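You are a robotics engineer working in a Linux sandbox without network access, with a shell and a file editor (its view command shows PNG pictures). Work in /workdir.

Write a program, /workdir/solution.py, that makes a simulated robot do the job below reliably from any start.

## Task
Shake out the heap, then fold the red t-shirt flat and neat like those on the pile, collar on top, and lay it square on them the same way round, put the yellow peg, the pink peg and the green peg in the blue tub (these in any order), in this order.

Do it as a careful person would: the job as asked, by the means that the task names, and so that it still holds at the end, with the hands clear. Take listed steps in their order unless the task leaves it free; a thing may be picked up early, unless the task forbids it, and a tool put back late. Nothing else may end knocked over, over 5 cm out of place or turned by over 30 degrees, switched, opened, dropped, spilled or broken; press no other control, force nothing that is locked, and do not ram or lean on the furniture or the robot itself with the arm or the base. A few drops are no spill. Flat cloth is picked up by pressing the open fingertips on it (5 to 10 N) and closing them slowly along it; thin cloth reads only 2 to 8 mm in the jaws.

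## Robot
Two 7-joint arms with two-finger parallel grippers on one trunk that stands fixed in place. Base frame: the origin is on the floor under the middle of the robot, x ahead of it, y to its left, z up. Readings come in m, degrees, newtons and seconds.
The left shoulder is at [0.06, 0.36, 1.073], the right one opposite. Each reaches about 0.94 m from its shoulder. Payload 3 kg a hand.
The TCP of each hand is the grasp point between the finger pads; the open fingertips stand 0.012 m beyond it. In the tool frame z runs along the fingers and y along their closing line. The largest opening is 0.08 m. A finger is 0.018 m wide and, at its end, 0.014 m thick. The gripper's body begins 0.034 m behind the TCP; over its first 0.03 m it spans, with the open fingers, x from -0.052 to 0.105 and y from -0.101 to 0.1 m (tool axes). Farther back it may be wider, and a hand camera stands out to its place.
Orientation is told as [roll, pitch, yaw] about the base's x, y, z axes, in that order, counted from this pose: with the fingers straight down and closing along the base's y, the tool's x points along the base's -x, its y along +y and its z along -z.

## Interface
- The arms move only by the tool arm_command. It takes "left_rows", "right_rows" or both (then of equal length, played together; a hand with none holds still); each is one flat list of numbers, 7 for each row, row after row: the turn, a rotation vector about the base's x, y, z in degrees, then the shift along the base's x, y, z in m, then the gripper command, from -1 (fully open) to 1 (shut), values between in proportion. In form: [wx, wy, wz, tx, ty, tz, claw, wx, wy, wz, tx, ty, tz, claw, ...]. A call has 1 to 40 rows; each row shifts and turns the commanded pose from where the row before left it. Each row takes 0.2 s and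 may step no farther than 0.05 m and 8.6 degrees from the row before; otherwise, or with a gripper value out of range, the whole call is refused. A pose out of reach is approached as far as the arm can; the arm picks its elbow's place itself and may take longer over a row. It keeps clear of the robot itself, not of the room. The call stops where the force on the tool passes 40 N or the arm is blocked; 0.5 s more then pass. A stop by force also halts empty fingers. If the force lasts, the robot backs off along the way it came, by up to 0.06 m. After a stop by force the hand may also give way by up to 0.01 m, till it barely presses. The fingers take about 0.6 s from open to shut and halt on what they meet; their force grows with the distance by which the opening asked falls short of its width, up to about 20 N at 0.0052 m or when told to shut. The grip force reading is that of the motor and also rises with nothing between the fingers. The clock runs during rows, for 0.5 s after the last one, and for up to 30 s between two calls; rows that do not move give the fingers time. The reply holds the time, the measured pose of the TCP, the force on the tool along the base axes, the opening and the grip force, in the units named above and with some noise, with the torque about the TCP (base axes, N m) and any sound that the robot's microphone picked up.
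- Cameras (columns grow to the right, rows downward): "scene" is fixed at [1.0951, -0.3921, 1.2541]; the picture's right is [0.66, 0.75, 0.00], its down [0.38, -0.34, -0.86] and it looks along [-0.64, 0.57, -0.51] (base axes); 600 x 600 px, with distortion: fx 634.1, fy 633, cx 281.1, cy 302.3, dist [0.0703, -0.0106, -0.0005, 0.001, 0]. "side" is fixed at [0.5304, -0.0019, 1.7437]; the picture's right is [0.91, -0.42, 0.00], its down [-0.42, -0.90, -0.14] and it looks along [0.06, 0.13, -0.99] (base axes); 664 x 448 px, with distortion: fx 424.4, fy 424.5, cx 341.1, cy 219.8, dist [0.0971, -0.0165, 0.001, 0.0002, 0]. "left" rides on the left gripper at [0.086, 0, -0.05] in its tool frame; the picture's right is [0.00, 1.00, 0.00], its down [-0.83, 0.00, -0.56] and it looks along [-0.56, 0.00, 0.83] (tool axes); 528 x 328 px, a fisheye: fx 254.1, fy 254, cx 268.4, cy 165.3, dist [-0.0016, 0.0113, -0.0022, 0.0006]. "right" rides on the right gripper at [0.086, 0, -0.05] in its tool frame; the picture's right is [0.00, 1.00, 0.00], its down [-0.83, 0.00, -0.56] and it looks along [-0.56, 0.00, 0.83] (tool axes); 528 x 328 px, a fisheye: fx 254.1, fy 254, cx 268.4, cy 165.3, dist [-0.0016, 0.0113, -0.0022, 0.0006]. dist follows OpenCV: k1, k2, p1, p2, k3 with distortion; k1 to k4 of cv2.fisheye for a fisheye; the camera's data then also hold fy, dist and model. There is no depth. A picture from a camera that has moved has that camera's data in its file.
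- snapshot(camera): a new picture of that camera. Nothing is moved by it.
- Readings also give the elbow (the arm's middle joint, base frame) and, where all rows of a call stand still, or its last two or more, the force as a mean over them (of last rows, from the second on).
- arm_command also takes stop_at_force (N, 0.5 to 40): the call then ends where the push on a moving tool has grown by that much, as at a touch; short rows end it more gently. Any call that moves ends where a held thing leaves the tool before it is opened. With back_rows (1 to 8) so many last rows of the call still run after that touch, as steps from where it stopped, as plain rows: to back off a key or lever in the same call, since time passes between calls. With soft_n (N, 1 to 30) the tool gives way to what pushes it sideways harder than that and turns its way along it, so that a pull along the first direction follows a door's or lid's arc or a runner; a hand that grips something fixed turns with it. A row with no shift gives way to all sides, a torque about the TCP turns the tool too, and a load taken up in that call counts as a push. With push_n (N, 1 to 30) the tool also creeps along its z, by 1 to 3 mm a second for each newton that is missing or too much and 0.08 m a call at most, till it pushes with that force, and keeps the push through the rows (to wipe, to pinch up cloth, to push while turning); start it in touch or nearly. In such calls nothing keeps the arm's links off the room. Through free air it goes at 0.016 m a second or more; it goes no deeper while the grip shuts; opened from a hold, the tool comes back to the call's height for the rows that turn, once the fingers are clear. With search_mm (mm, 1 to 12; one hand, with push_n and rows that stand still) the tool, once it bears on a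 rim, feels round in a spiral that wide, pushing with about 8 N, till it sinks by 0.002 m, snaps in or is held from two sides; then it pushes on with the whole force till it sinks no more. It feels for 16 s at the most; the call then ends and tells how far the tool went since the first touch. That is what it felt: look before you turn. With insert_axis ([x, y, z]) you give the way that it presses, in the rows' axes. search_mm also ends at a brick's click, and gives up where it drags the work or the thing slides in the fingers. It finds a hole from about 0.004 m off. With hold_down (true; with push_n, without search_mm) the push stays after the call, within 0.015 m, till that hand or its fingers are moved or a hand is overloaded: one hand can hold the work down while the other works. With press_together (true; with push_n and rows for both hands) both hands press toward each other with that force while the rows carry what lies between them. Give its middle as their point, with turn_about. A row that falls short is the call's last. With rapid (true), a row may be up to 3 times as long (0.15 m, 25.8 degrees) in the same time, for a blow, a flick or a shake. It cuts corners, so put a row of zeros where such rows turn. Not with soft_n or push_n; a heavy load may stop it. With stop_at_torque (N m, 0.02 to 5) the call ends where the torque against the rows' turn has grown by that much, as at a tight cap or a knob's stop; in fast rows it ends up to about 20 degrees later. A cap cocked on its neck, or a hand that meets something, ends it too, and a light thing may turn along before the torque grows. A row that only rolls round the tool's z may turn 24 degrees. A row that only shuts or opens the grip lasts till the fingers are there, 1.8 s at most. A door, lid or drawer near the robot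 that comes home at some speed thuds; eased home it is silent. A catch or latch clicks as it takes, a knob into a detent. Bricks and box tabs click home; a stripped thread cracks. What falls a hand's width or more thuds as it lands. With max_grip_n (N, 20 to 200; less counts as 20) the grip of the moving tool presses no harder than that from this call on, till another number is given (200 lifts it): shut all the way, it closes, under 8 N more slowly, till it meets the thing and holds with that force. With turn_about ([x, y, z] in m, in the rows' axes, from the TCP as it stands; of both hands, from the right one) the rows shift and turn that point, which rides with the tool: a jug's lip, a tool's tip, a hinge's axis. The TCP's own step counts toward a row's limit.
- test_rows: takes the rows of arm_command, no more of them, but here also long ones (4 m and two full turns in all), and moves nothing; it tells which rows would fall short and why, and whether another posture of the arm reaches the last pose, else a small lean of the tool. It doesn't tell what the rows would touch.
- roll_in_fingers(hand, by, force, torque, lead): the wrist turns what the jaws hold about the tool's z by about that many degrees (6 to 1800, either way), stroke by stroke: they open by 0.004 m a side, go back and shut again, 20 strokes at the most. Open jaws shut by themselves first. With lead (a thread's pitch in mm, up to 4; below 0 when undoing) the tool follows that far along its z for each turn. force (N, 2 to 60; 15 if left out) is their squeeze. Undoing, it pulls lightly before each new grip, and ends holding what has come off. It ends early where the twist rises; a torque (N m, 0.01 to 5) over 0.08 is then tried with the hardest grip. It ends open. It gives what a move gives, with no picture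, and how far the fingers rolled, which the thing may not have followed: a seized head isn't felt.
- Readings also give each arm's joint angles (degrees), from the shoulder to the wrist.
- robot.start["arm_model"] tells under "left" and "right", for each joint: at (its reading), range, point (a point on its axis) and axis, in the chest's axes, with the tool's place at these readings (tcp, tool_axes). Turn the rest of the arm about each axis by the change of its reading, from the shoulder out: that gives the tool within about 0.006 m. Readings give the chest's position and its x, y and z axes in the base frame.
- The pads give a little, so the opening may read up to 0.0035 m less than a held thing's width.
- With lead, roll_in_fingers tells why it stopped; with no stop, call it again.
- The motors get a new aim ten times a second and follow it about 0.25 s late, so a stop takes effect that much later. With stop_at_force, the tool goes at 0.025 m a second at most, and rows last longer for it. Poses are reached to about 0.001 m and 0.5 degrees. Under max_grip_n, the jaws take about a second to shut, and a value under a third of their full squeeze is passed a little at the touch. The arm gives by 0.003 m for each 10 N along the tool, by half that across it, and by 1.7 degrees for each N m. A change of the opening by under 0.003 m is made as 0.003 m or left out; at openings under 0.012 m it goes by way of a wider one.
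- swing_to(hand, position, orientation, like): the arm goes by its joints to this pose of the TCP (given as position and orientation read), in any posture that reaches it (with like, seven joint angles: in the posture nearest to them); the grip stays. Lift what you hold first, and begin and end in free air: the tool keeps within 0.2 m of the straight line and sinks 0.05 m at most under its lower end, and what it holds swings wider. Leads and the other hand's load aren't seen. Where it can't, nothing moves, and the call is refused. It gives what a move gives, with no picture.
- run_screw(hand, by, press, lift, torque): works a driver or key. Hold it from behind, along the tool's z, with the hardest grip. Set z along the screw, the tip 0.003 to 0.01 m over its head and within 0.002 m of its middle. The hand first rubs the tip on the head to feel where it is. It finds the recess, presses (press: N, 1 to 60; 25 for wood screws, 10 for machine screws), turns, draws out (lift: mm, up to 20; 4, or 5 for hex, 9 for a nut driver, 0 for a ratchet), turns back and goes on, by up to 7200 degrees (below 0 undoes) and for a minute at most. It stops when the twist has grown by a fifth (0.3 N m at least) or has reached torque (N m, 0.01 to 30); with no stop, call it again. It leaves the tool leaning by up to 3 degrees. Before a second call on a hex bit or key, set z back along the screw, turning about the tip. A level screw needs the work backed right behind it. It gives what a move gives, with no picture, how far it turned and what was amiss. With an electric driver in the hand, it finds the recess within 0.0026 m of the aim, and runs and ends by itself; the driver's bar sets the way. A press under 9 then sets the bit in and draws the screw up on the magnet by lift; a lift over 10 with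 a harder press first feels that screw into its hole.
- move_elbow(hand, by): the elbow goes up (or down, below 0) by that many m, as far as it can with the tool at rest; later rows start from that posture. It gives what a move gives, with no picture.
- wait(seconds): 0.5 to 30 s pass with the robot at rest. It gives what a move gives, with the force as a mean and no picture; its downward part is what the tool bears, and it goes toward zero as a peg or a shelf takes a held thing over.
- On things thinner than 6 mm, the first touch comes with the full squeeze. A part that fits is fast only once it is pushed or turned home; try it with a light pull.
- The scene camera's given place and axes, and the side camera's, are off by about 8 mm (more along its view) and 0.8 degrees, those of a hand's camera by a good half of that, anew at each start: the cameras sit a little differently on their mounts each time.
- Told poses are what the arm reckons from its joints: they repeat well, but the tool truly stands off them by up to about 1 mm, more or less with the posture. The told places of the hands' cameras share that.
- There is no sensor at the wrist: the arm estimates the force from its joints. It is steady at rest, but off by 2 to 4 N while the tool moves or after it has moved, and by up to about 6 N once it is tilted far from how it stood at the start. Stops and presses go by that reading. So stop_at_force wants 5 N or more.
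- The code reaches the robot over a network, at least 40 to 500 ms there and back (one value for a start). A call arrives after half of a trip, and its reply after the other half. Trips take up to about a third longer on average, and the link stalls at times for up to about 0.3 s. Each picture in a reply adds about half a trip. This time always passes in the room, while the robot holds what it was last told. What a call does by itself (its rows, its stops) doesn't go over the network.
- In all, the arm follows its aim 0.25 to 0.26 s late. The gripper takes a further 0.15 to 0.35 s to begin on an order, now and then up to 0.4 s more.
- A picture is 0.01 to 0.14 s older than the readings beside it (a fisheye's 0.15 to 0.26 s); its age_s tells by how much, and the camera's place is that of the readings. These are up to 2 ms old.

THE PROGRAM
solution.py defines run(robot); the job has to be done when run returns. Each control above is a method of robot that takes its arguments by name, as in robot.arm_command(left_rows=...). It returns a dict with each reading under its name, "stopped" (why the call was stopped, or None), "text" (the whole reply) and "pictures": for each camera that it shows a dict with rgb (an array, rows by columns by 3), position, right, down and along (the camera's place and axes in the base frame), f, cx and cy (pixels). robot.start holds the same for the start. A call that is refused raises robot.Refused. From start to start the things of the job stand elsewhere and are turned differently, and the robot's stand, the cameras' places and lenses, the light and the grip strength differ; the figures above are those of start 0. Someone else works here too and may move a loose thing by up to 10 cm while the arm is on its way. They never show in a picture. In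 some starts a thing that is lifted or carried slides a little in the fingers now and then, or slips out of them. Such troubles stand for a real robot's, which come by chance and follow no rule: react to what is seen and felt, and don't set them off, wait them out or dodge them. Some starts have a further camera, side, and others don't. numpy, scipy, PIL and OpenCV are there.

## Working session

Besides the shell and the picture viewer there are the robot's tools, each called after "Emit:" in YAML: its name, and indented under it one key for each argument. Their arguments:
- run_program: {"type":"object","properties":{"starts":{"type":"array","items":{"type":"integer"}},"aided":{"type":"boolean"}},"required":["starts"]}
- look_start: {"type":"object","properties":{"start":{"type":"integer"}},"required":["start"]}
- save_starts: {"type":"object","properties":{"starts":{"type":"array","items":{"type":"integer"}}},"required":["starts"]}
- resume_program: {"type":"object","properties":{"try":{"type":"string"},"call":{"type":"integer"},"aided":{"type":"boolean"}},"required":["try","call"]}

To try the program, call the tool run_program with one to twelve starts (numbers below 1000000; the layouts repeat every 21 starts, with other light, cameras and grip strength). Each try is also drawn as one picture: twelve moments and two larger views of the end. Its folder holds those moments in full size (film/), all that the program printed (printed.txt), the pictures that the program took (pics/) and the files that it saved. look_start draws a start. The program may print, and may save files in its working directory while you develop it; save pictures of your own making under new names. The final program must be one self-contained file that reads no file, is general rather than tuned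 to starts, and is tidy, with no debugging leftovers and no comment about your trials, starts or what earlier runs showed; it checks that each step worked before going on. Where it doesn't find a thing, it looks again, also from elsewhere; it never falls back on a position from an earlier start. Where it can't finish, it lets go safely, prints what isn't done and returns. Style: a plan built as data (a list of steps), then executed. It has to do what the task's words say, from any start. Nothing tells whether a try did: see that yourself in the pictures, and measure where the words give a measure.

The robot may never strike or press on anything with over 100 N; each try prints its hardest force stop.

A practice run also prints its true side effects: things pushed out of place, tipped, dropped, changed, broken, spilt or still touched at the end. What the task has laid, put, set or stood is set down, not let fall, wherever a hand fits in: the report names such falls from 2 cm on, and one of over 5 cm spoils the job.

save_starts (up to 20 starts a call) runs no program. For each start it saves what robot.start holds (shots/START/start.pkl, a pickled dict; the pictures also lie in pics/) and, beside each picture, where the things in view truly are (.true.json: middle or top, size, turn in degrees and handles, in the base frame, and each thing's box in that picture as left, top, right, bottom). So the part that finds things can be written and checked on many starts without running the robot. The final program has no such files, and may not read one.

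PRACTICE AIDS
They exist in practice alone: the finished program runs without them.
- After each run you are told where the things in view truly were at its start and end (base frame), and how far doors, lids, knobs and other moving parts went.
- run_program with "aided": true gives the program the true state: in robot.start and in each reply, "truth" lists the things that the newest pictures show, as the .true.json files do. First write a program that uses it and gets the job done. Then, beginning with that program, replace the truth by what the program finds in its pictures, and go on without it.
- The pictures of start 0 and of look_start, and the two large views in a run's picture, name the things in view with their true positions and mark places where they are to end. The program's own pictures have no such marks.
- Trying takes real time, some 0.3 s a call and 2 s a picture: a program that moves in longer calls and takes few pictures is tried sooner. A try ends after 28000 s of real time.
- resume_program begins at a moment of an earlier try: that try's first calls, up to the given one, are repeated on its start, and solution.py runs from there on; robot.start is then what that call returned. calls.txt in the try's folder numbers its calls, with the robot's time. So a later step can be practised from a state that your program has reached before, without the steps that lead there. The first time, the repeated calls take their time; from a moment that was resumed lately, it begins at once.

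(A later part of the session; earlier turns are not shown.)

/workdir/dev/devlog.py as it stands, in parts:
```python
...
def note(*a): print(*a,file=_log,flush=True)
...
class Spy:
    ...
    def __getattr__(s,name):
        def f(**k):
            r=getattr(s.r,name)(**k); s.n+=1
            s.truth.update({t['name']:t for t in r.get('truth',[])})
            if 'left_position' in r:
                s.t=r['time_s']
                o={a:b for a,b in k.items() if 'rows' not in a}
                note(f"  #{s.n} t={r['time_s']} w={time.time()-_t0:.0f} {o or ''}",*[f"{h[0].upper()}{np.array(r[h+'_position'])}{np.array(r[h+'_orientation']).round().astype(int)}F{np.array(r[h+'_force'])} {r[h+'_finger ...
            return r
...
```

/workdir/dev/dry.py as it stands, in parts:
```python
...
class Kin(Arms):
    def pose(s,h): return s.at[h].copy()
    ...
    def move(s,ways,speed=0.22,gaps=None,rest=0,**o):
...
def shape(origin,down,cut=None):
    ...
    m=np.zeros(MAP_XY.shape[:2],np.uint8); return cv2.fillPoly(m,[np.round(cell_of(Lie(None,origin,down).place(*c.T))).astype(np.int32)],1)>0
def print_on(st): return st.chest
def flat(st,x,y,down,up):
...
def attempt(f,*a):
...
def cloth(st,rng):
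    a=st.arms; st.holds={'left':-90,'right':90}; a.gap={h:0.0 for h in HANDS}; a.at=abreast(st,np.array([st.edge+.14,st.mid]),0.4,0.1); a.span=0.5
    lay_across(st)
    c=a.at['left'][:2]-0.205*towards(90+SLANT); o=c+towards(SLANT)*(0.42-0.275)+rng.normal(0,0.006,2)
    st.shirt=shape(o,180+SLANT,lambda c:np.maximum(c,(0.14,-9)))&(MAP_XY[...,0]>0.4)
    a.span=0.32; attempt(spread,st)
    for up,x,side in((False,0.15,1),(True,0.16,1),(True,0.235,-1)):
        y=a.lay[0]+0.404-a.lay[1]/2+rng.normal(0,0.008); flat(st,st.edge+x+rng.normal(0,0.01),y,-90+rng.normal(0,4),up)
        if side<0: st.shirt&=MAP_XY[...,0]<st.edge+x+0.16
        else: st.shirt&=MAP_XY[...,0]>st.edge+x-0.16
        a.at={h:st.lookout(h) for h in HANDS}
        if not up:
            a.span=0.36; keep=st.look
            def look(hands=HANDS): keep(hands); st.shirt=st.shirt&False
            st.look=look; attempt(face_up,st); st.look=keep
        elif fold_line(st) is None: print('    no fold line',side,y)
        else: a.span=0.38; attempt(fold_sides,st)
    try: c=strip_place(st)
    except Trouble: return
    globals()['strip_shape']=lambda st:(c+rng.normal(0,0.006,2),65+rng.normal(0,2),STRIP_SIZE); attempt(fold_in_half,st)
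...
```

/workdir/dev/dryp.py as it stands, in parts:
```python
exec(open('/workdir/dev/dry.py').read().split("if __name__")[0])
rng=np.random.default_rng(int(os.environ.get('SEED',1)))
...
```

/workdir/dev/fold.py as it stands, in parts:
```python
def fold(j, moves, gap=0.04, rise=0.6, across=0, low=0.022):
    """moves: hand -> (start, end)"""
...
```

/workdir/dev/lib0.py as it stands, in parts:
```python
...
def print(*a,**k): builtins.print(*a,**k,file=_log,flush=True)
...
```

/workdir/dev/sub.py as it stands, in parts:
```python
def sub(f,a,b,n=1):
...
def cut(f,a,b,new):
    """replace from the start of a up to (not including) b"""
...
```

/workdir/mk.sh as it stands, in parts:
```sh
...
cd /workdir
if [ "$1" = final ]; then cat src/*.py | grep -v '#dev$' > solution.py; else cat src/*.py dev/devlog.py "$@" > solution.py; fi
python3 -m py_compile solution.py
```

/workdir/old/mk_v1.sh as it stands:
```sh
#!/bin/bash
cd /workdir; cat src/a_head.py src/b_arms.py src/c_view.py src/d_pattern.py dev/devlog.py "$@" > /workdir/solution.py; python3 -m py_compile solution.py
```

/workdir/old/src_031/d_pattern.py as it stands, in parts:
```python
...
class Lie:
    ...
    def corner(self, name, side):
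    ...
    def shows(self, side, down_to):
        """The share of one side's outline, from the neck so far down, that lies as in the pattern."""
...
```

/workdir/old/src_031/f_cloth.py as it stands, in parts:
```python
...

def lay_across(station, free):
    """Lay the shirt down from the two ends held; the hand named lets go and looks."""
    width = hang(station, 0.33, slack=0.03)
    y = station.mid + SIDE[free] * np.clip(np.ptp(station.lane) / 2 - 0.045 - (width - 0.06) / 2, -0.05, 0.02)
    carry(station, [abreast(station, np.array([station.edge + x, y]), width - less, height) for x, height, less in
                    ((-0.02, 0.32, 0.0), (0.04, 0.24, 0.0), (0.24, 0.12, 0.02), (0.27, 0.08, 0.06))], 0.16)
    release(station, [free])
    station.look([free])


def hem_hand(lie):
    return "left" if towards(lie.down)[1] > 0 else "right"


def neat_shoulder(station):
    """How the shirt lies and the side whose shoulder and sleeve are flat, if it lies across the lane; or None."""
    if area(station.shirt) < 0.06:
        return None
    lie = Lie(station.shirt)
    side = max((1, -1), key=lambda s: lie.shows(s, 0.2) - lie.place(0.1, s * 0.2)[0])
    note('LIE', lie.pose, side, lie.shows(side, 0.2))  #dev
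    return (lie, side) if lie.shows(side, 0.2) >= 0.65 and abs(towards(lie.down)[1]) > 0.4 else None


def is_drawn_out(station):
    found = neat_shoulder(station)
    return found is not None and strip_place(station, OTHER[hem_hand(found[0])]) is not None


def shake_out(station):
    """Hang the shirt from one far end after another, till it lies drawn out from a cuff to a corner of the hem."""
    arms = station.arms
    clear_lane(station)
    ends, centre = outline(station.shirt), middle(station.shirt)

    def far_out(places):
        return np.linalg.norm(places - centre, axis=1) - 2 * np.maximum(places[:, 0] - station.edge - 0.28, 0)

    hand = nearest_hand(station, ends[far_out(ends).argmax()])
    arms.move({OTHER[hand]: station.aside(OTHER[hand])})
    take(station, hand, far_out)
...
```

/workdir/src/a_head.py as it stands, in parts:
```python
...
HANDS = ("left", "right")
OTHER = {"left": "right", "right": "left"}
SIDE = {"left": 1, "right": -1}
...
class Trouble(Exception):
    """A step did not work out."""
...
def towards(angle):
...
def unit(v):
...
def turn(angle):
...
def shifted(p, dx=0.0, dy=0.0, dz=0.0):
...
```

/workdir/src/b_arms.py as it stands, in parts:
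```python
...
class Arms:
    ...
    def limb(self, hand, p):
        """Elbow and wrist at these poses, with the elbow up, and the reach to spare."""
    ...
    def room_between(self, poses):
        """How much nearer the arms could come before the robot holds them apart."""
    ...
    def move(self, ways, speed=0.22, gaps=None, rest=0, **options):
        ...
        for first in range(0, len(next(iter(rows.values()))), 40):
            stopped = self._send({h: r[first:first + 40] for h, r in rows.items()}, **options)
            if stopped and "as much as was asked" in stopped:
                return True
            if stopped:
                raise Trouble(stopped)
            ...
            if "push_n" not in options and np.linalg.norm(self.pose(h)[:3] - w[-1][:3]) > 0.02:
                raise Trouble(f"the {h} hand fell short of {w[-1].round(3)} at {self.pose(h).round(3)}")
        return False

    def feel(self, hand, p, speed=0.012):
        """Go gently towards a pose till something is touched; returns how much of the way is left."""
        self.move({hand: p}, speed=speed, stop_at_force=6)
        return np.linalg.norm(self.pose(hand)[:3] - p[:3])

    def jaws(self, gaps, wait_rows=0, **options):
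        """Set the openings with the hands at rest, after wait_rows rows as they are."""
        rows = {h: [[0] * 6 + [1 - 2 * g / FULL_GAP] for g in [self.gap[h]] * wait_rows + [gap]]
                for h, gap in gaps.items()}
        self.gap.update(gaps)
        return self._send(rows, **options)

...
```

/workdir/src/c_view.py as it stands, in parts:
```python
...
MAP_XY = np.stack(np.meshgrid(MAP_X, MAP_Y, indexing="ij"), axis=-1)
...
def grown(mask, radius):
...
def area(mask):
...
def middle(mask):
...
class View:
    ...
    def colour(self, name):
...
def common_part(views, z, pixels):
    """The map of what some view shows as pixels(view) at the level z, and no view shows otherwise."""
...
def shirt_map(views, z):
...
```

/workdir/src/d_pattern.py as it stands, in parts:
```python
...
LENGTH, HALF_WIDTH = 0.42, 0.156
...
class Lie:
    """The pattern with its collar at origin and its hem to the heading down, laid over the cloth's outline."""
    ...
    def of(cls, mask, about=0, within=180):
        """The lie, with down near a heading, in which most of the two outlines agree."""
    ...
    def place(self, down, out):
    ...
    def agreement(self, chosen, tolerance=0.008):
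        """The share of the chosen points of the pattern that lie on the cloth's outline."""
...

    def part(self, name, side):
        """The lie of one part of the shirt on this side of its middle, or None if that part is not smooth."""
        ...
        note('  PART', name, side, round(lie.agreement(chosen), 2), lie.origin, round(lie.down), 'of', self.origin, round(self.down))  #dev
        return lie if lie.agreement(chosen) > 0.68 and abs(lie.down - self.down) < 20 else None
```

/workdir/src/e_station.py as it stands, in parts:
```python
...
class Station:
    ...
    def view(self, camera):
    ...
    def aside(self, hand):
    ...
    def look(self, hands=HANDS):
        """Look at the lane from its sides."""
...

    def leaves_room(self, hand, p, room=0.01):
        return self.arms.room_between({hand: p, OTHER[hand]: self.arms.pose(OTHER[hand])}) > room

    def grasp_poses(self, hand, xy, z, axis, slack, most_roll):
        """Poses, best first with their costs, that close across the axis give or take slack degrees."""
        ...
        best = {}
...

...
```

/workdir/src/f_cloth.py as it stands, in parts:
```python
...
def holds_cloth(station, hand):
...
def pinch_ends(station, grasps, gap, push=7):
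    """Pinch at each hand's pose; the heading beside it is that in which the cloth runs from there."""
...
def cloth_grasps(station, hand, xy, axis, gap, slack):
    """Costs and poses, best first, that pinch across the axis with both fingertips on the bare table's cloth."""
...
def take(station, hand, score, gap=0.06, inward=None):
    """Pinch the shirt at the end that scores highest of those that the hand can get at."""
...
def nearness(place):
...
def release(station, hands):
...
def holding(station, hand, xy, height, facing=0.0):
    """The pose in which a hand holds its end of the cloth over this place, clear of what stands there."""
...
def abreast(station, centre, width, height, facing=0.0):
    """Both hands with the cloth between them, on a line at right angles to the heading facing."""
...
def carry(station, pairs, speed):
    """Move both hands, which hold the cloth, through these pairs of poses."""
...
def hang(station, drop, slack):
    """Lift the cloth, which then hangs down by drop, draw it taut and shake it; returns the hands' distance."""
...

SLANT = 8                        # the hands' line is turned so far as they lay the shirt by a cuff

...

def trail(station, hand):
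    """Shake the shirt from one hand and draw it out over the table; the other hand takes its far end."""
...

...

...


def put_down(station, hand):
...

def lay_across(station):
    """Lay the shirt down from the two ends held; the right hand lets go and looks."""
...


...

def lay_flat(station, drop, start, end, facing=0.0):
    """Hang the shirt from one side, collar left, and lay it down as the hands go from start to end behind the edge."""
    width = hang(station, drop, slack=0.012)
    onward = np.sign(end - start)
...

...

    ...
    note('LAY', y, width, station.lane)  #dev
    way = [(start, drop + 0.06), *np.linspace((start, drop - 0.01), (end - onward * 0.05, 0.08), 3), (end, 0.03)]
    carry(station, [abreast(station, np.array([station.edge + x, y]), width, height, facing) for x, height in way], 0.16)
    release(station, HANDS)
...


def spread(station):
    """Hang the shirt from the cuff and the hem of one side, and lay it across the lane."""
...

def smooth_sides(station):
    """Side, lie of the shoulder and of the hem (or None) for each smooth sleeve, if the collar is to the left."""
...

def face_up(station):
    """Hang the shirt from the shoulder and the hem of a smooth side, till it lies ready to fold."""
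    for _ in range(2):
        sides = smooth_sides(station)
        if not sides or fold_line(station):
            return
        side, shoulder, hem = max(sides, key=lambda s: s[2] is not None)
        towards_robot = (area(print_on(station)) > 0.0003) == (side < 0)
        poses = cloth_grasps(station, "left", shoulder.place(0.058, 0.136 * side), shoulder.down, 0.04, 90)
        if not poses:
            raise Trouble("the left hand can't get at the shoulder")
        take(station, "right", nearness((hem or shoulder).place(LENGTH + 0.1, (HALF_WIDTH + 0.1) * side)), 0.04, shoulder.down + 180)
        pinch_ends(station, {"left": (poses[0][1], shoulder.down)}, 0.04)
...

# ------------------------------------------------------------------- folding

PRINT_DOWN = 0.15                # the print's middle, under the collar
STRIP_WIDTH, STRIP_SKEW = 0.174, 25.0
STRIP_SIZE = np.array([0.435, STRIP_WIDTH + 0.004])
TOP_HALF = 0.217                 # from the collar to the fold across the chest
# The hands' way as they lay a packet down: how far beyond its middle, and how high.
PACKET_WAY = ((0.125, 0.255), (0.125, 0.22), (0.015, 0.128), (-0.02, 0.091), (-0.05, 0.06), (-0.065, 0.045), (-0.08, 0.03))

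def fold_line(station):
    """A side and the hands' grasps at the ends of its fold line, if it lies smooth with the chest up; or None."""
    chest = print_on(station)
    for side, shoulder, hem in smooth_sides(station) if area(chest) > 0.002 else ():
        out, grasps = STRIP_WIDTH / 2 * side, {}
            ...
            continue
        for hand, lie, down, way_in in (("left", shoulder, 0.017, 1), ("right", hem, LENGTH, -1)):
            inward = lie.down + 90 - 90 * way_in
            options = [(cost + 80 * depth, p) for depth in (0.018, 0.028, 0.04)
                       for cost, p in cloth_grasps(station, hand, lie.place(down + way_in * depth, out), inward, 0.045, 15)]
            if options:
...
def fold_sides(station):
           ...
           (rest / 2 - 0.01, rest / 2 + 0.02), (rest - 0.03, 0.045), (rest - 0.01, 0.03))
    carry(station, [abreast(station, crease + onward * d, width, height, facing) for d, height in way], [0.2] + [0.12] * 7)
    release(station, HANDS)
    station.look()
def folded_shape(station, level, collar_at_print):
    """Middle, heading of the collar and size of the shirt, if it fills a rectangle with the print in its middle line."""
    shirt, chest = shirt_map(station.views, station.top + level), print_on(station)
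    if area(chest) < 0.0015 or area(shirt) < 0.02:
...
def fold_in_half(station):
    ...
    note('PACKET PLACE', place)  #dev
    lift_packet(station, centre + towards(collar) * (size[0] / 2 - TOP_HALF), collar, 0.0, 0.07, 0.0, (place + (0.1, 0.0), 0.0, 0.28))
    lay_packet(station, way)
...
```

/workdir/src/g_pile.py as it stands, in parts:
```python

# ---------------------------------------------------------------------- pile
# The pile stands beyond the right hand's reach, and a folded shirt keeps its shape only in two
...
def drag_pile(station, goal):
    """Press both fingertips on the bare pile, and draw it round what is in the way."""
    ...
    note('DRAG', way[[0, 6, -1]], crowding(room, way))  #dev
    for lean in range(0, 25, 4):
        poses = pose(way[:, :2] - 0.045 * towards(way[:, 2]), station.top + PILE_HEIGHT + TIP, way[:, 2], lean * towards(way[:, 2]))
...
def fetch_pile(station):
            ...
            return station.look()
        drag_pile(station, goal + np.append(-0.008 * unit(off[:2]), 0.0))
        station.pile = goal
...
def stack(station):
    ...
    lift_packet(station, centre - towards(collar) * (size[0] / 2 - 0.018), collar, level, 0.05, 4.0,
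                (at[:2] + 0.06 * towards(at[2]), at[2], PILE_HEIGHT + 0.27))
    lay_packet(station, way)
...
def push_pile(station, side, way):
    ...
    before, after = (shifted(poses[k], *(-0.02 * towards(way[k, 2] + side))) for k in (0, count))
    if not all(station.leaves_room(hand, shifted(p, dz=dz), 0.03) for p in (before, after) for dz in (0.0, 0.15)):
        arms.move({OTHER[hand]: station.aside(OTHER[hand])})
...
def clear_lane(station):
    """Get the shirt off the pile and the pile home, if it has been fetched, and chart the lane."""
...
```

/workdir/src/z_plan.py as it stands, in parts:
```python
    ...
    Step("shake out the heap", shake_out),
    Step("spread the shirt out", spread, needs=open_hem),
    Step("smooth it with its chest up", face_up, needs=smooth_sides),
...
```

```bash
cd /workdir && cat > /tmp/ed.py <<'E'
exec(open('dev/sub.py').read())
f='f_cloth.py'
cut(f,'SLANT = 8 ','def trail(','''SLANT = -8                       # the hands' line is turned so far as they lay the shirt across
DIAGONAL = 38                    # between the shirt's middle line and that from a cuff to the hem's other corner


def print_on(station, level=0.01):
    """The map of the print on the shirt's chest, as far as it shows."""
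    return common_part(station.views, station.top + level, lambda view: view.colour("yellow")) & grown(station.shirt, 0.02)


''')
cut(f,'def lay_across(','def lay_flat(','''def lay_across(station, free):
    """Lay the shirt down from the two ends held; the hand named lets go and looks."""
    width = hang(station, 0.33, slack=0.03)
    y = station.mid - np.clip(np.ptp(station.lane) / 2 - 0.055 - (width - 0.06) / 2, -0.05, 0.0)
    carry(station, [abreast(station, np.array([station.edge + x, y + aside]), width - less, height, SLANT) for x, aside, height, less in
                    ((0.02, 0.02, 0.32, 0.0), (0.08, 0.02, 0.24, 0.0), (0.28, 0.0, 0.12, 0.02), (0.31, 0.0, 0.08, 0.06))], 0.16)
    release(station, [free])
    station.look([free])


def open_hem(station):
    """The lie of the hem's right corner, if the shirt lies open from its cuffs and the left hand has one; or None."""
    if area(station.shirt) < 0.08 or not holds_cloth(station, "left"):
        return None
    lie = Lie.of(station.shirt, 180 + SLANT, 32)
    return lie.part("hem", -1) and lie.part("hem", 1)


def free_shoulder(station):
    """The lie of the near shoulder, if the shirt lies open from a cuff on the left to the hem on the right; or None."""
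    if area(station.shirt) < 0.06:
        return None
    lie = Lie.of(station.shirt, SLANT - DIAGONAL, 20)
    return lie.part("sleeve", -1) and lie.part("shoulder", -1, least=0.84)


def shake_out(station):
    """Hang the shirt from one far end after another, till it hangs open from a cuff and the hem's other corner."""
    clear_lane(station)
    centre, free = middle(station.shirt), "right"
    station.arms.move({"left": station.aside("left")})
    take(station, "right", lambda ends: -nearness(centre)(ends) - 2 * np.maximum(ends[:, 0] - station.edge - 0.26, 0))
    trail(station, "right")
    put_down(station, "right")
    trail(station, "left")
    for _ in range(7):
        lay_across(station, free)
        if free_shoulder(station):
            return
        hem = open_hem(station)
        if hem:
            take(station, "right", nearness(hem.place(LENGTH + 0.03, HALF_WIDTH + 0.03)), 0.04, hem.down + 180 + DIAGONAL)
        else:
            release(station, [OTHER[free]])
            station.arms.move({"right": station.aside("right")})
            take(station, "left", lambda ends: -ends[:, 0])
            trail(station, "left")
        free = "left" if hem else "right"
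    raise Trouble("the shirt does not hang open")


''')
cut(f,'def spread(','def smooth_sides(','''def lay_by_side(station, side, shoulder):
    """With a corner of the hem in the right hand, take the shoulder of that side too, and lay the shirt chest up."""
    towards_robot = (area(print_on(station)) > 0.0002) == (side < 0)
    poses = [p for _, p in cloth_grasps(station, "left", shoulder.place(0.058, 0.136 * side), shoulder.down, 0.04, 90)
             if station.leaves_room("left", p)]
    if not poses:
        raise Trouble("the left hand can't get at the shoulder")
    note('TAKE shoulder', poses[0], towards_robot)  #dev
    pinch_ends(station, {"left": (poses[0], shoulder.down)}, 0.04)
    lay_flat(station, *((0.39, 0.05) if towards_robot else (0.005, 0.345)))


def spread(station):
    """Change from the cuff to the shoulder that is on the same side as the hem's corner."""
    shoulder = free_shoulder(station)
    if not holds_cloth(station, "right"):
        take(station, "right", nearness(shoulder.place(LENGTH + 0.05, -HALF_WIDTH - 0.05)), 0.04, shoulder.down + 180 - DIAGONAL / 2)
        station.arms.move({"right": holding(station, "right", station.arms.pose("right")[:2], 0.06)}, speed=0.12)
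    release(station, ["left"])
    lay_by_side(station, -1, shoulder)


''')
cut(f,'def face_up(','# ---------------------------------------------------------------'+'---- folding','''def face_up(station):
    """Hang the shirt from the shoulder and the hem of a smooth side, till it lies ready to fold."""
    for _ in range(3):
        sides = smooth_sides(station)
        if not sides or fold_line(station):
            return
        side, shoulder, hem = max(sides, key=lambda s: s[2] is not None)
        take(station, "right", nearness((hem or shoulder).place(LENGTH + 0.1, (HALF_WIDTH + 0.1) * side)), 0.04, shoulder.down + 180)
        lay_by_side(station, side, shoulder)


''')
sub(f,'''def lay_flat(station, drop, start, end, facing=0.0):
    """Hang the shirt from one side, collar left, and lay it down as the hands go from start to end behind the edge."""
    width = hang(station, drop, slack=0.012)''','''def lay_flat(station, start, end):
    """Hang the shirt from one side, collar left, and lay it down as the hands go from start to end behind the edge."""
    width = hang(station, 0.39, slack=0.012)''')
sub(f,'way = [(start, drop + 0.06), *np.linspace((start, drop - 0.01), (end','way = [(start, 0.45), *np.linspace((start, 0.38), (end')
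sub(f,'y]), width, height, facing) for x, height in way], 0.16)','y]), width, height) for x, height in way], 0.16)')
# folding
sub(f,'''STRIP_WIDTH, STRIP_SKEW = 0.174, 25.0
''','''STRIP_WIDTH, STRIP_SKEW = 0.174, 25.0
STRIP_TAPER = 0.014              # it is made narrower at the collar, where it widens again as it hangs
''')
sub(f,'TOP_HALF = 0.217 ','TOP_HALF = 0.234 ')
sub(f,'((0.125, 0.255), (0.125, 0.22), (0.015, 0.128),','((0.125, 0.27), (0.125, 0.23), (0.015, 0.131),')
sub(f,'area(chest) > 0.002 else','area(chest) > 0.0012 else')
sub(f,'''        for hand, lie, down, way_in in (("left", shoulder, 0.017, 1), ("right", hem, LENGTH, -1)):''','''        for hand, lie, down, across, way_in in (("left", shoulder, 0.015, out - side * STRIP_TAPER / 2, 1), ("right", hem, LENGTH, out, -1)):''')
sub(f,'lie.place(down + way_in * depth, out), inward','lie.place(down + way_in * depth, across), inward')
sub(f,'''    carry(station, [abreast(station, crease + onward * d, width, height, facing) for d, height in way], [0.2] + [0.12] * 7)
''','''    pairs = [abreast(station, crease + onward * d, width, height, facing) for d, height in way]
    for pair, (d, height) in zip(pairs, way):
        pair["left"][:3] -= STRIP_TAPER * np.append(onward * (np.clip(d / rest, 0, 1) - 0.5), min(height / rest, 1))
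    carry(station, pairs, [0.2] + [0.12] * 7)
''')
sub(f,'shirt_map(station.views, station.top + level), print_on(station)','shirt_map(station.views, station.top + level), print_on(station, level)')
sub(f,'(place + (0.1, 0.0), 0.0, 0.28))','(place + (0.1, 0.0), 0.0, 0.295))')
f='d_pattern.py'
sub(f,'def part(self, name, side):','def part(self, name, side, least=0.68):')
sub(f,'lie.agreement(chosen) > 0.68 and','lie.agreement(chosen) > least and')
f='e_station.py'
cut(f,'    def leaves_room(','    def grasp_poses(','''    def leaves_room(self, hand, p):
        """Whether the hand can come down to this pose with the other arm where it is."""
        other = {OTHER[hand]: self.arms.pose(OTHER[hand])}
        return all(self.arms.room_between({hand: shifted(p, dz=dz), **other}) > 0.03 for dz in (0.0, 0.07, 0.14))

''')
f='g_pile.py'
sub(f,'if not all(station.leaves_room(hand, shifted(p, dz=dz), 0.03) for p in (before, after) for dz in (0.0, 0.15)):','if not (station.leaves_room(hand, before) and station.leaves_room(hand, after)):')
sub(f,'for lean in range(0, 25, 4):','for lean in range(12, 25, 4):')
sub(f,'drag_pile(station, goal + np.append(-0.008 * unit(off[:2]), 0.0))','drag_pile(station, goal - np.append(0.008 * unit(off[:2]) + 0.005 * towards(goal[2]), 0.0))')
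sub(f,'PILE_HEIGHT + 0.27))','PILE_HEIGHT + 0.285))')
f='z_plan.py'
sub(f,'spread, needs=open_hem','spread, needs=free_shoulder')
f='b_arms.py'
sub(f,'''                raise Trouble(f"the {h} hand fell short of {w[-1].round(3)} at {self.pose(h).round(3)}")
        return False
''','''                raise Trouble(f"the {h} hand fell short of {w[-1].round(3)} at {self.pose(h).round(3)}")
        if not options:
            self.raise_elbows(ways)
        return False

    def raise_elbows(self, hands):
        """Bring back an elbow that has swung out, once the arms have room."""
        poses = {h: self.pose(h) for h in HANDS}
        for h in hands:
            off = self.limb(h, poses[h])[0] - turn(-self.frame) @ self.last[h + "_elbow"]
            if np.linalg.norm(off) > 0.09 and off[2] > 0.015 and self.room_between(poses) > 0.06:
                note('ELBOW', h, off, self.last[h + '_joint angles'])  #dev
                self.last = self.robot.move_elbow(hand=h, by=float(off[2]))
''')
s=open('dev/devlog.py').read()
s=s.replace("""E{np.array(r[h+'_elbow']).round(2)}""","""E{np.array(r[h+'_elbow']).round(2)} J{np.array(r[h+'_joint angles']).round().astype(int)}""")
open('dev/devlog.py','w').write(s)
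s=open('dev/dry.py').read()
i=s.index("    lay_across(st)\n"); k=s.index("    for up,x,side in")
s=s[:i]+'''    keep0=st.look; lay_across(st,'right')
    c=a.at['left'][:2]-0.205*towards(90+SLANT); o=c+towards(SLANT)*(0.42-0.275)+rng.normal(0,0.006,2)
    st.shirt=shape(o,180+SLANT,lambda c:np.maximum(c,(0.14,-9)))&(MAP_XY[...,0]>0.4); st.chest=st.shirt&False
    hem=open_hem(st)
    if hem: attempt(take,st,'right',nearness(hem.place(LENGTH + 0.03, HALF_WIDTH + 0.03)), 0.04, hem.down + 180 + DIAGONAL)
    else: print('    no hem')
    for free in ('left','right'):
        a.gap={h:0.0 for h in HANDS}; a.span=0.49; a.at=abreast(st,np.array([st.edge+.14,st.mid]),0.4,0.1) if free=='right' else a.at; lay_across(st,free)
        held=OTHER[free]; c=a.at[held][:2]-0.2*towards(90+SLANT)*SIDE[held]+0.01*towards(SLANT); down=SLANT-52.8+rng.normal(8,5)
        o=c-turn(down)[:2,:2]@(0.265,0.047)+rng.normal(0,0.006,2)
        st.shirt=shape(o,down)&((MAP_XY-c)@towards(SLANT)<0.01); st.chest=st.shirt&(rng.random()<0.5); a.span=0.36
        if free_shoulder(st): attempt(spread,st)
        else: print('    no shoulder',down)
'''+s[k:]
s=s.replace('def print_on(st):','def print_on(st,level=0):')
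open('dev/dry.py','w').write(s)
E
python3 /tmp/ed.py && (V=TAKE,'TAKE shoulder' python3 dev/dry.py 0 1 2 3 4 5 6 7 8 10 > /tmp/a.txt 2>&1 & V=TAKE,'TAKE shoulder' python3 dev/dry.py 11 12 13 14 15 17 18 19 20 > /tmp/b.txt 2>&1; wait); head -24 /tmp/a.txt | cut -c1-200; cat /tmp/a.txt /tmp/b.txt | grep -v TAKE | cut -c1-220
```

```text
0 lane [-0.366  0.096] edge 0.521 top 0.741 frame -0.8
       TAKE right [ 0.556 -0.211  0.753 29.88   0.     0.   ] 389.8801183103666 [ 0.538 -0.224]
       TAKE shoulder [  0.567  -0.076   0.753 -49.698   0.      0.   ] False
       TAKE right [  0.785  -0.316   0.753 -80.489   2.974 -17.753] 114.51064572435303 [ 0.77  -0.332]
       TAKE shoulder [  0.57   -0.093   0.753 -46.489   0.      0.   ] False
       TAKE right [  0.745  -0.304   0.753 -84.254   1.001  -9.95 ] 80.74630109092972 [ 0.766 -0.31 ]
       TAKE shoulder [   0.796    0.012    0.753 -159.254   22.444    8.502] True
1 lane [-0.33   0.132] edge 0.515 top 0.740 frame 0.2
       TAKE right [ 0.552 -0.169  0.752 30.103  0.     0.   ] 390.1030131484172 [ 0.534 -0.182]
       TAKE shoulder [  0.555  -0.023   0.752 -51.037   0.      0.   ] True
       TAKE right [  0.751  -0.27    0.752 -74.665   2.645  -9.644] 105.33529048598339 [ 0.734 -0.284]
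       TAKE shoulder [  0.569  -0.006   0.752 -55.665   0.      0.   ] True
       TAKE right [  0.787  -0.275   0.752 -77.893   2.097  -9.778] 87.10728499316753 [ 0.806 -0.286]
       TAKE shoulder [   0.803    0.057    0.752 -122.893   13.134   12.942] True
2 lane [-0.396  0.136] edge 0.519 top 0.740 frame 0.0
       TAKE right [ 0.554 -0.237  0.752 29.852  0.     0.   ] 389.85218645035076 [ 0.536 -0.25 ]
       TAKE shoulder [  0.556  -0.056   0.752 -54.5     0.      0.   ] False
       TAKE right [  0.771  -0.352   0.752 -88.485   0.264  -9.997] 106.51493524222245 [ 0.768 -0.374]
       TAKE shoulder [  0.573  -0.067   0.752 -54.485   0.      0.   ] False
       TAKE right [ 0.797 -0.28   0.752 88.941  0.     0.   ] 88.94056944597976 [ 0.812 -0.296]
       TAKE shoulder [   0.8      0.068    0.752 -136.059    7.201    6.939] True
3 lane [-0.346  0.184] edge 0.513 top 0.740 frame 0.0
       TAKE right [ 0.56  -0.199  0.752 30.116  0.     0.   ] 390.1155035230401 [ 0.542 -0.212]
       TAKE shoulder [  0.555  -0.04    0.752 -50.867   0.      0.   ] True
0 lane [-0.366  0.096] edge 0.521 top 0.741 frame -0.8
1 lane [-0.33   0.132] edge 0.515 top 0.740 frame 0.2
2 lane [-0.396  0.136] edge 0.519 top 0.740 frame 0.0
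3 lane [-0.346  0.184] edge 0.513 top 0.740 frame 0.0
4 lane [-0.328  0.168] edge 0.517 top 0.740 frame 0.0
5 lane [-0.246  0.196] edge 0.521 top 0.740 frame 0.0
6 lane [-0.366  0.138] edge 0.515 top 0.741 frame 0.8
7 lane [-0.312  0.224] edge 0.519 top 0.740 frame -0.2
8 lane [-0.296  0.204] edge 0.517 top 0.740 frame 0.0
10 lane [-0.232  0.24 ] edge 0.517 top 0.740 frame 0.0
11 lane [-0.376  0.116] edge 0.521 top 0.741 frame -0.2
12 lane [-0.34   0.126] edge 0.511 top 0.740 frame -0.5
13 lane [-0.307  0.222] edge 0.511 top 0.740 frame 0.0
14 lane [-0.348  0.156] edge 0.515 top 0.740 frame 0.0
15 lane [-0.176  0.232] edge 0.515 top 0.740 frame 0.0
17 lane [-0.274  0.238] edge 0.517 top 0.740 frame 0.0
18 lane [-0.35   0.112] edge 0.511 top 0.740 frame 0.0
19 lane [-0.282  0.266] edge 0.517 top 0.740 frame 0.8
20 lane [-0.378  0.146] edge 0.517 top 0.740 frame 0.5
```

```bash
cd /workdir && wc -l src/*.py && cat src/a_head.py src/b_arms.py
```

```text
   79 src/a_head.py
  168 src/b_arms.py
  211 src/c_view.py
   96 src/d_pattern.py
  159 src/e_station.py
  412 src/f_cloth.py
  259 src/g_pile.py
  138 src/h_pegs.py
   60 src/z_plan.py
 1582 total
"""Shake out a t-shirt, fold it, lay it on the pile, and put three pegs in a tub.

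All places are in the table's frame: the base frame turned about z, so that x
runs from the near edge into the table and y along that edge to the left.
A pose is [x, y, z, yaw, lean_x, lean_y] in m and degrees: yaw is the heading in
which the hand's camera faces, and the fingers lean from straight down towards
(lean_x, lean_y).
"""
import collections
import contextlib
import functools
import itertools

import cv2
import numpy as np
from scipy import ndimage, optimize
from scipy.spatial.transform import Rotation

HANDS = ("left", "right")
OTHER = {"left": "right", "right": "left"}
SIDE = {"left": 1, "right": -1}
UP = np.array([0.0, 0.0, 1.0])
FINGERS_DOWN = np.diag([-1.0, 1.0, -1.0])
FULL_GAP = 0.08
TIP = 0.012                      # the fingertips stand this far beyond the TCP


class Trouble(Exception):
    """A step did not work out."""


# ------------------------------------------------------------------ geometry

def heading(v):
    v = np.asarray(v)
    return np.degrees(np.arctan2(v[..., 1], v[..., 0]))


def towards(angle):
    return np.stack([np.cos(np.radians(angle)), np.sin(np.radians(angle))], axis=-1)


def dot(a, b):
    return (a * b).sum(axis=-1, keepdims=True)


def unit(v):
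    v = np.asarray(v, float)
    return v / np.sqrt(np.maximum(dot(v, v), 1e-18))


def wrap(angle, about=0.0, period=360.0):
    return (angle - about + period / 2) % period - period / 2 + about


def turn(angle):
    c, s = towards(angle)
    return np.array([[c, -s, 0.0], [s, c, 0.0], [0.0, 0.0, 1.0]])


def pose(xy, z, yaw, lean=(0.0, 0.0)):
    p = np.empty(np.shape(xy)[:-1] + (6,))
    p[..., :2], p[..., 2], p[..., 3], p[..., 4:] = xy, z, yaw, lean
    return p


def shifted(p, dx=0.0, dy=0.0, dz=0.0):
    return p + np.array([dx, dy, dz, 0.0, 0.0, 0.0])


def at_height(p, z):
    return shifted(p, dz=z - p[2])


def tool_axes(p):
    poses = np.reshape(p, (-1, 6))
    lean = Rotation.from_rotvec(poses[:, [5, 4, 3]] * (1, -1, 0), degrees=True)
    yaw = Rotation.from_rotvec(poses[:, [5, 4, 3]] * (0, 0, 1), degrees=True)
    return ((lean * yaw).as_matrix() @ FINGERS_DOWN).reshape(np.shape(p)[:-1] + (3, 3))

# ---------------------------------------------------------------------- arms

UPPER_ARM, FOREARM, WRIST_TO_TCP, WRIST_OFFSET = 0.3266, 0.3928, 0.207, 0.088
FOREARM_KINK = np.radians(12.1)
ARM_RADIUS, ARM_MARGIN = 0.065, 0.035
STRETCH = 0.708                  # shoulder to wrist, a little short of straight
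YAW_RANGE = (-95.0, 185.0)       # of the right hand against its arm; the left is mirrored
# Balls (x, y, z, radius in tool axes) that cover the hand, and the corners of its underside.
HAND_BALLS = np.array([[0, y, -0.07, 0.04] for y in (-0.07, 0, 0.07)]
                      + [[0.086, 0, -0.06, 0.03], [-0.035, 0, -0.06, 0.025], [0, 0, -0.01, 0.025]]
                      + [[0, 0, z, 0.06] for z in (-0.14, -0.2, -0.25)])
UNDERSIDE = np.array([[x, y, -0.034] for x in (-0.03, 0.03) for y in (-0.1, -0.05, 0.05, 0.1)]
                     + [[x, y, -0.034] for x in (-0.052, 0.068, 0.105) for y in (-0.025, 0.025)])


class Arms:
    """Both arms: what they can reach, and moves along lists of poses."""

    def __init__(self, robot):
        self.robot = robot
        self.last = robot.start
        self.frame = 0.0
        self.gap = {h: FULL_GAP if self.last[h + "_finger_gap"] > 0.02 else 0.0 for h in HANDS}

    # -- model

    def shoulder(self, hand):
        return turn(-self.frame) @ np.array([0.06, 0.36 * SIDE[hand], 1.073])

    def bearing(self, hand, xy):
        return heading(np.asarray(xy)[..., :2] - self.shoulder(hand)[:2])

    def limb(self, hand, p):
        """Elbow and wrist at these poses, with the elbow up, and the reach to spare."""
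        shoulder, z = self.shoulder(hand), tool_axes(p)[..., 2]
        flange = p[..., :3] - WRIST_TO_TCP * z
        forearm = flange - shoulder
        for _ in range(3):
            wrist = flange - WRIST_OFFSET * unit(forearm - z * dot(forearm, z))
            span = wrist - shoulder
            out, needed = unit(span * (1 - UP)), np.sqrt(dot(span, span))
            length = np.minimum(needed, UPPER_ARM + FOREARM - 1e-3)
            rise = np.arctan2(span[..., 2:], dot(span, out)) + np.arccos(np.clip(
                (UPPER_ARM ** 2 + length ** 2 - FOREARM ** 2) / (2 * UPPER_ARM * length), -1, 1))
            elbow = shoulder + UPPER_ARM * (out * np.cos(rise) + UP * np.sin(rise))
            slope = np.arctan2((wrist - elbow)[..., 2:], dot(wrist - elbow, out)) - FOREARM_KINK
            bent = out * np.cos(slope) + UP * np.sin(slope)
            forearm = np.where(dot(bent, z) > 0.95, forearm, bent)
        return elbow, wrist, STRETCH - needed[..., 0]

    def reaches(self, hand, p, spare=0.0):
        twist = -SIDE[hand] * (p[..., 3] - self.bearing(hand, p))
        return (twist > YAW_RANGE[0] - 0.1) & (twist < YAW_RANGE[1] + 0.1) & (self.limb(hand, p)[2] >= spare)

    def balls(self, hand, p):
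        """Balls that cover the hand and, in the last six, the forearm."""
        elbow, wrist, _ = self.limb(hand, p)
        arm = [[*(wrist + (elbow - wrist) * t), ARM_RADIUS] for t in np.linspace(0, 1, 6)]
        centres = p[:3] + HAND_BALLS[:, :3] @ tool_axes(p).T
        return np.vstack([np.column_stack([centres, HAND_BALLS[:, 3]]), arm])

    def room_between(self, poses):
        """How much nearer the arms could come before the robot holds them apart."""
        a, b = (self.balls(h, poses[h]) for h in HANDS)
        a[-6:, 3] += ARM_MARGIN
        b[-6:, 3] += ARM_MARGIN
        return (np.linalg.norm(a[:, None, :3] - b[:, :3], axis=2) - a[:, None, 3] - b[:, 3]).min()

    def leaning(self, hand, xy, z, yaw, least=0.0, besides=(0.0, 0.0), out=None):
        """The pose that reaches this place with the least lean outward (or to the heading out)."""
        leans = np.arange(least, 71.0, 2.5)[:, None] * towards(self.bearing(hand, xy) if out is None else out)
        poses = pose(np.broadcast_to(xy, leans.shape), z, yaw, leans + besides)
        spare = self.limb(hand, poses)[2]
        return poses[np.minimum(spare, 0.0).argmax()]

    def unwound(self, hand, xy, yaw):
        """The same heading, counted from the middle of the wrist's range."""
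        return wrap(yaw, self.bearing(hand, xy) - SIDE[hand] * np.mean(YAW_RANGE))

    def yaw_within_range(self, hand, xy, yaw):
        bearing = self.bearing(hand, xy)
        return bearing - SIDE[hand] * np.clip(-SIDE[hand] * (yaw - bearing), *YAW_RANGE)

    # -- readings

    def pose(self, hand):
        back = turn(-self.frame)
        xyz = back @ self.last[hand + "_position"]
        tilt = back @ Rotation.from_euler("xyz", self.last[hand + "_orientation"], degrees=True).as_matrix()
        z = -tilt[:, 2]
        lean = unit(z[:2]) * np.degrees(np.arccos(np.clip(-z[2], -1, 1)))
        upright = Rotation.from_rotvec([-lean[1], lean[0], 0.0], degrees=True).as_matrix() @ tilt
        return pose(xyz[:2], xyz[2], self.unwound(hand, xyz, heading(upright[:, 0])), lean)

    def opening(self, hand):
        return self.last[hand + "_finger_gap"]

    # -- moves

    def _send(self, rows, **options):
        self.last = self.robot.arm_command(
            **{h + "_rows": [float(x) for x in np.ravel(r)] for h, r in rows.items()}, **options)
        return self.last["stopped"]

    def move(self, ways, speed=0.22, gaps=None, rest=0, **options):
        """Move the hands together through their lists of poses (speed in m/s).

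        gaps gives the openings to take on the way. Returns whether a touch that was
        asked for ended the move; any other stop, or falling short, is a Trouble.
        """
        ways = {h: [self.pose(h), *np.atleast_2d(w)] for h, w in ways.items()}
        legs = len(next(iter(ways.values()))) - 1
        speeds = np.broadcast_to(speed, legs)
        most_turn = 24.0 if options.get("rapid") else 8.0
        paths = {h: [w[0]] for h, w in ways.items()}
        for i in range(legs):
            steps = [w[i + 1] - w[i] for w in ways.values()]
            count = max(1, *(int(np.ceil(max(np.linalg.norm(s[:3]) / (speeds[i] * 0.2),
                                             (abs(s[3]) + np.hypot(s[4], s[5])) / most_turn) - 1e-6))
                             for s in steps))
            for h, w in ways.items():
                paths[h] += [w[i] + (w[i + 1] - w[i]) * (k + 1) / count for k in range(count)]
        self.gap.update(gaps or {})
        rows, forth = {}, turn(self.frame)
        for h, path in paths.items():
            path += [path[-1]] * rest
            rows[h] = [[*forth @ Rotation.from_matrix(tool_axes(b) @ tool_axes(a).T).as_rotvec(degrees=True),
                        *forth @ (b[:3] - a[:3]), 1 - 2 * self.gap[h] / FULL_GAP]
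                       for a, b in zip(path, path[1:])]
        for first in range(0, len(next(iter(rows.values()))), 40):
            stopped = self._send({h: r[first:first + 40] for h, r in rows.items()}, **options)
            if stopped and "as much as was asked" in stopped:
                return True
            if stopped:
                raise Trouble(stopped)
        for h, w in ways.items():
            if "push_n" not in options and np.linalg.norm(self.pose(h)[:3] - w[-1][:3]) > 0.02:
                raise Trouble(f"the {h} hand fell short of {w[-1].round(3)} at {self.pose(h).round(3)}")
        if not options:
            self.raise_elbows(ways)
        return False

    def raise_elbows(self, hands):
        """Bring back an elbow that has swung out, once the arms have room."""
        poses = {h: self.pose(h) for h in HANDS}
        for h in hands:
            off = self.limb(h, poses[h])[0] - turn(-self.frame) @ self.last[h + "_elbow"]
            if np.linalg.norm(off) > 0.09 and off[2] > 0.015 and self.room_between(poses) > 0.06:
                note('ELBOW', h, off, self.last[h + '_joint angles'])  #dev
                self.last = self.robot.move_elbow(hand=h, by=float(off[2]))

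    def feel(self, hand, p, speed=0.012):
        """Go gently towards a pose till something is touched; returns how much of the way is left."""
        self.move({hand: p}, speed=speed, stop_at_force=6)
        return np.linalg.norm(self.pose(hand)[:3] - p[:3])

    def jaws(self, gaps, wait_rows=0, **options):
        """Set the openings with the hands at rest, after wait_rows rows as they are."""
        rows = {h: [[0] * 6 + [1 - 2 * g / FULL_GAP] for g in [self.gap[h]] * wait_rows + [gap]]
                for h, gap in gaps.items()}
        self.gap.update(gaps)
        return self._send(rows, **options)

    def shake(self, hands, strokes=3, depth=0.11):
        self.move({h: [shifted(self.pose(h), dz=dz) for dz in (-depth, 0.0) * strokes] for h in hands},
                  speed=0.7, rest=2, rapid=True)
```

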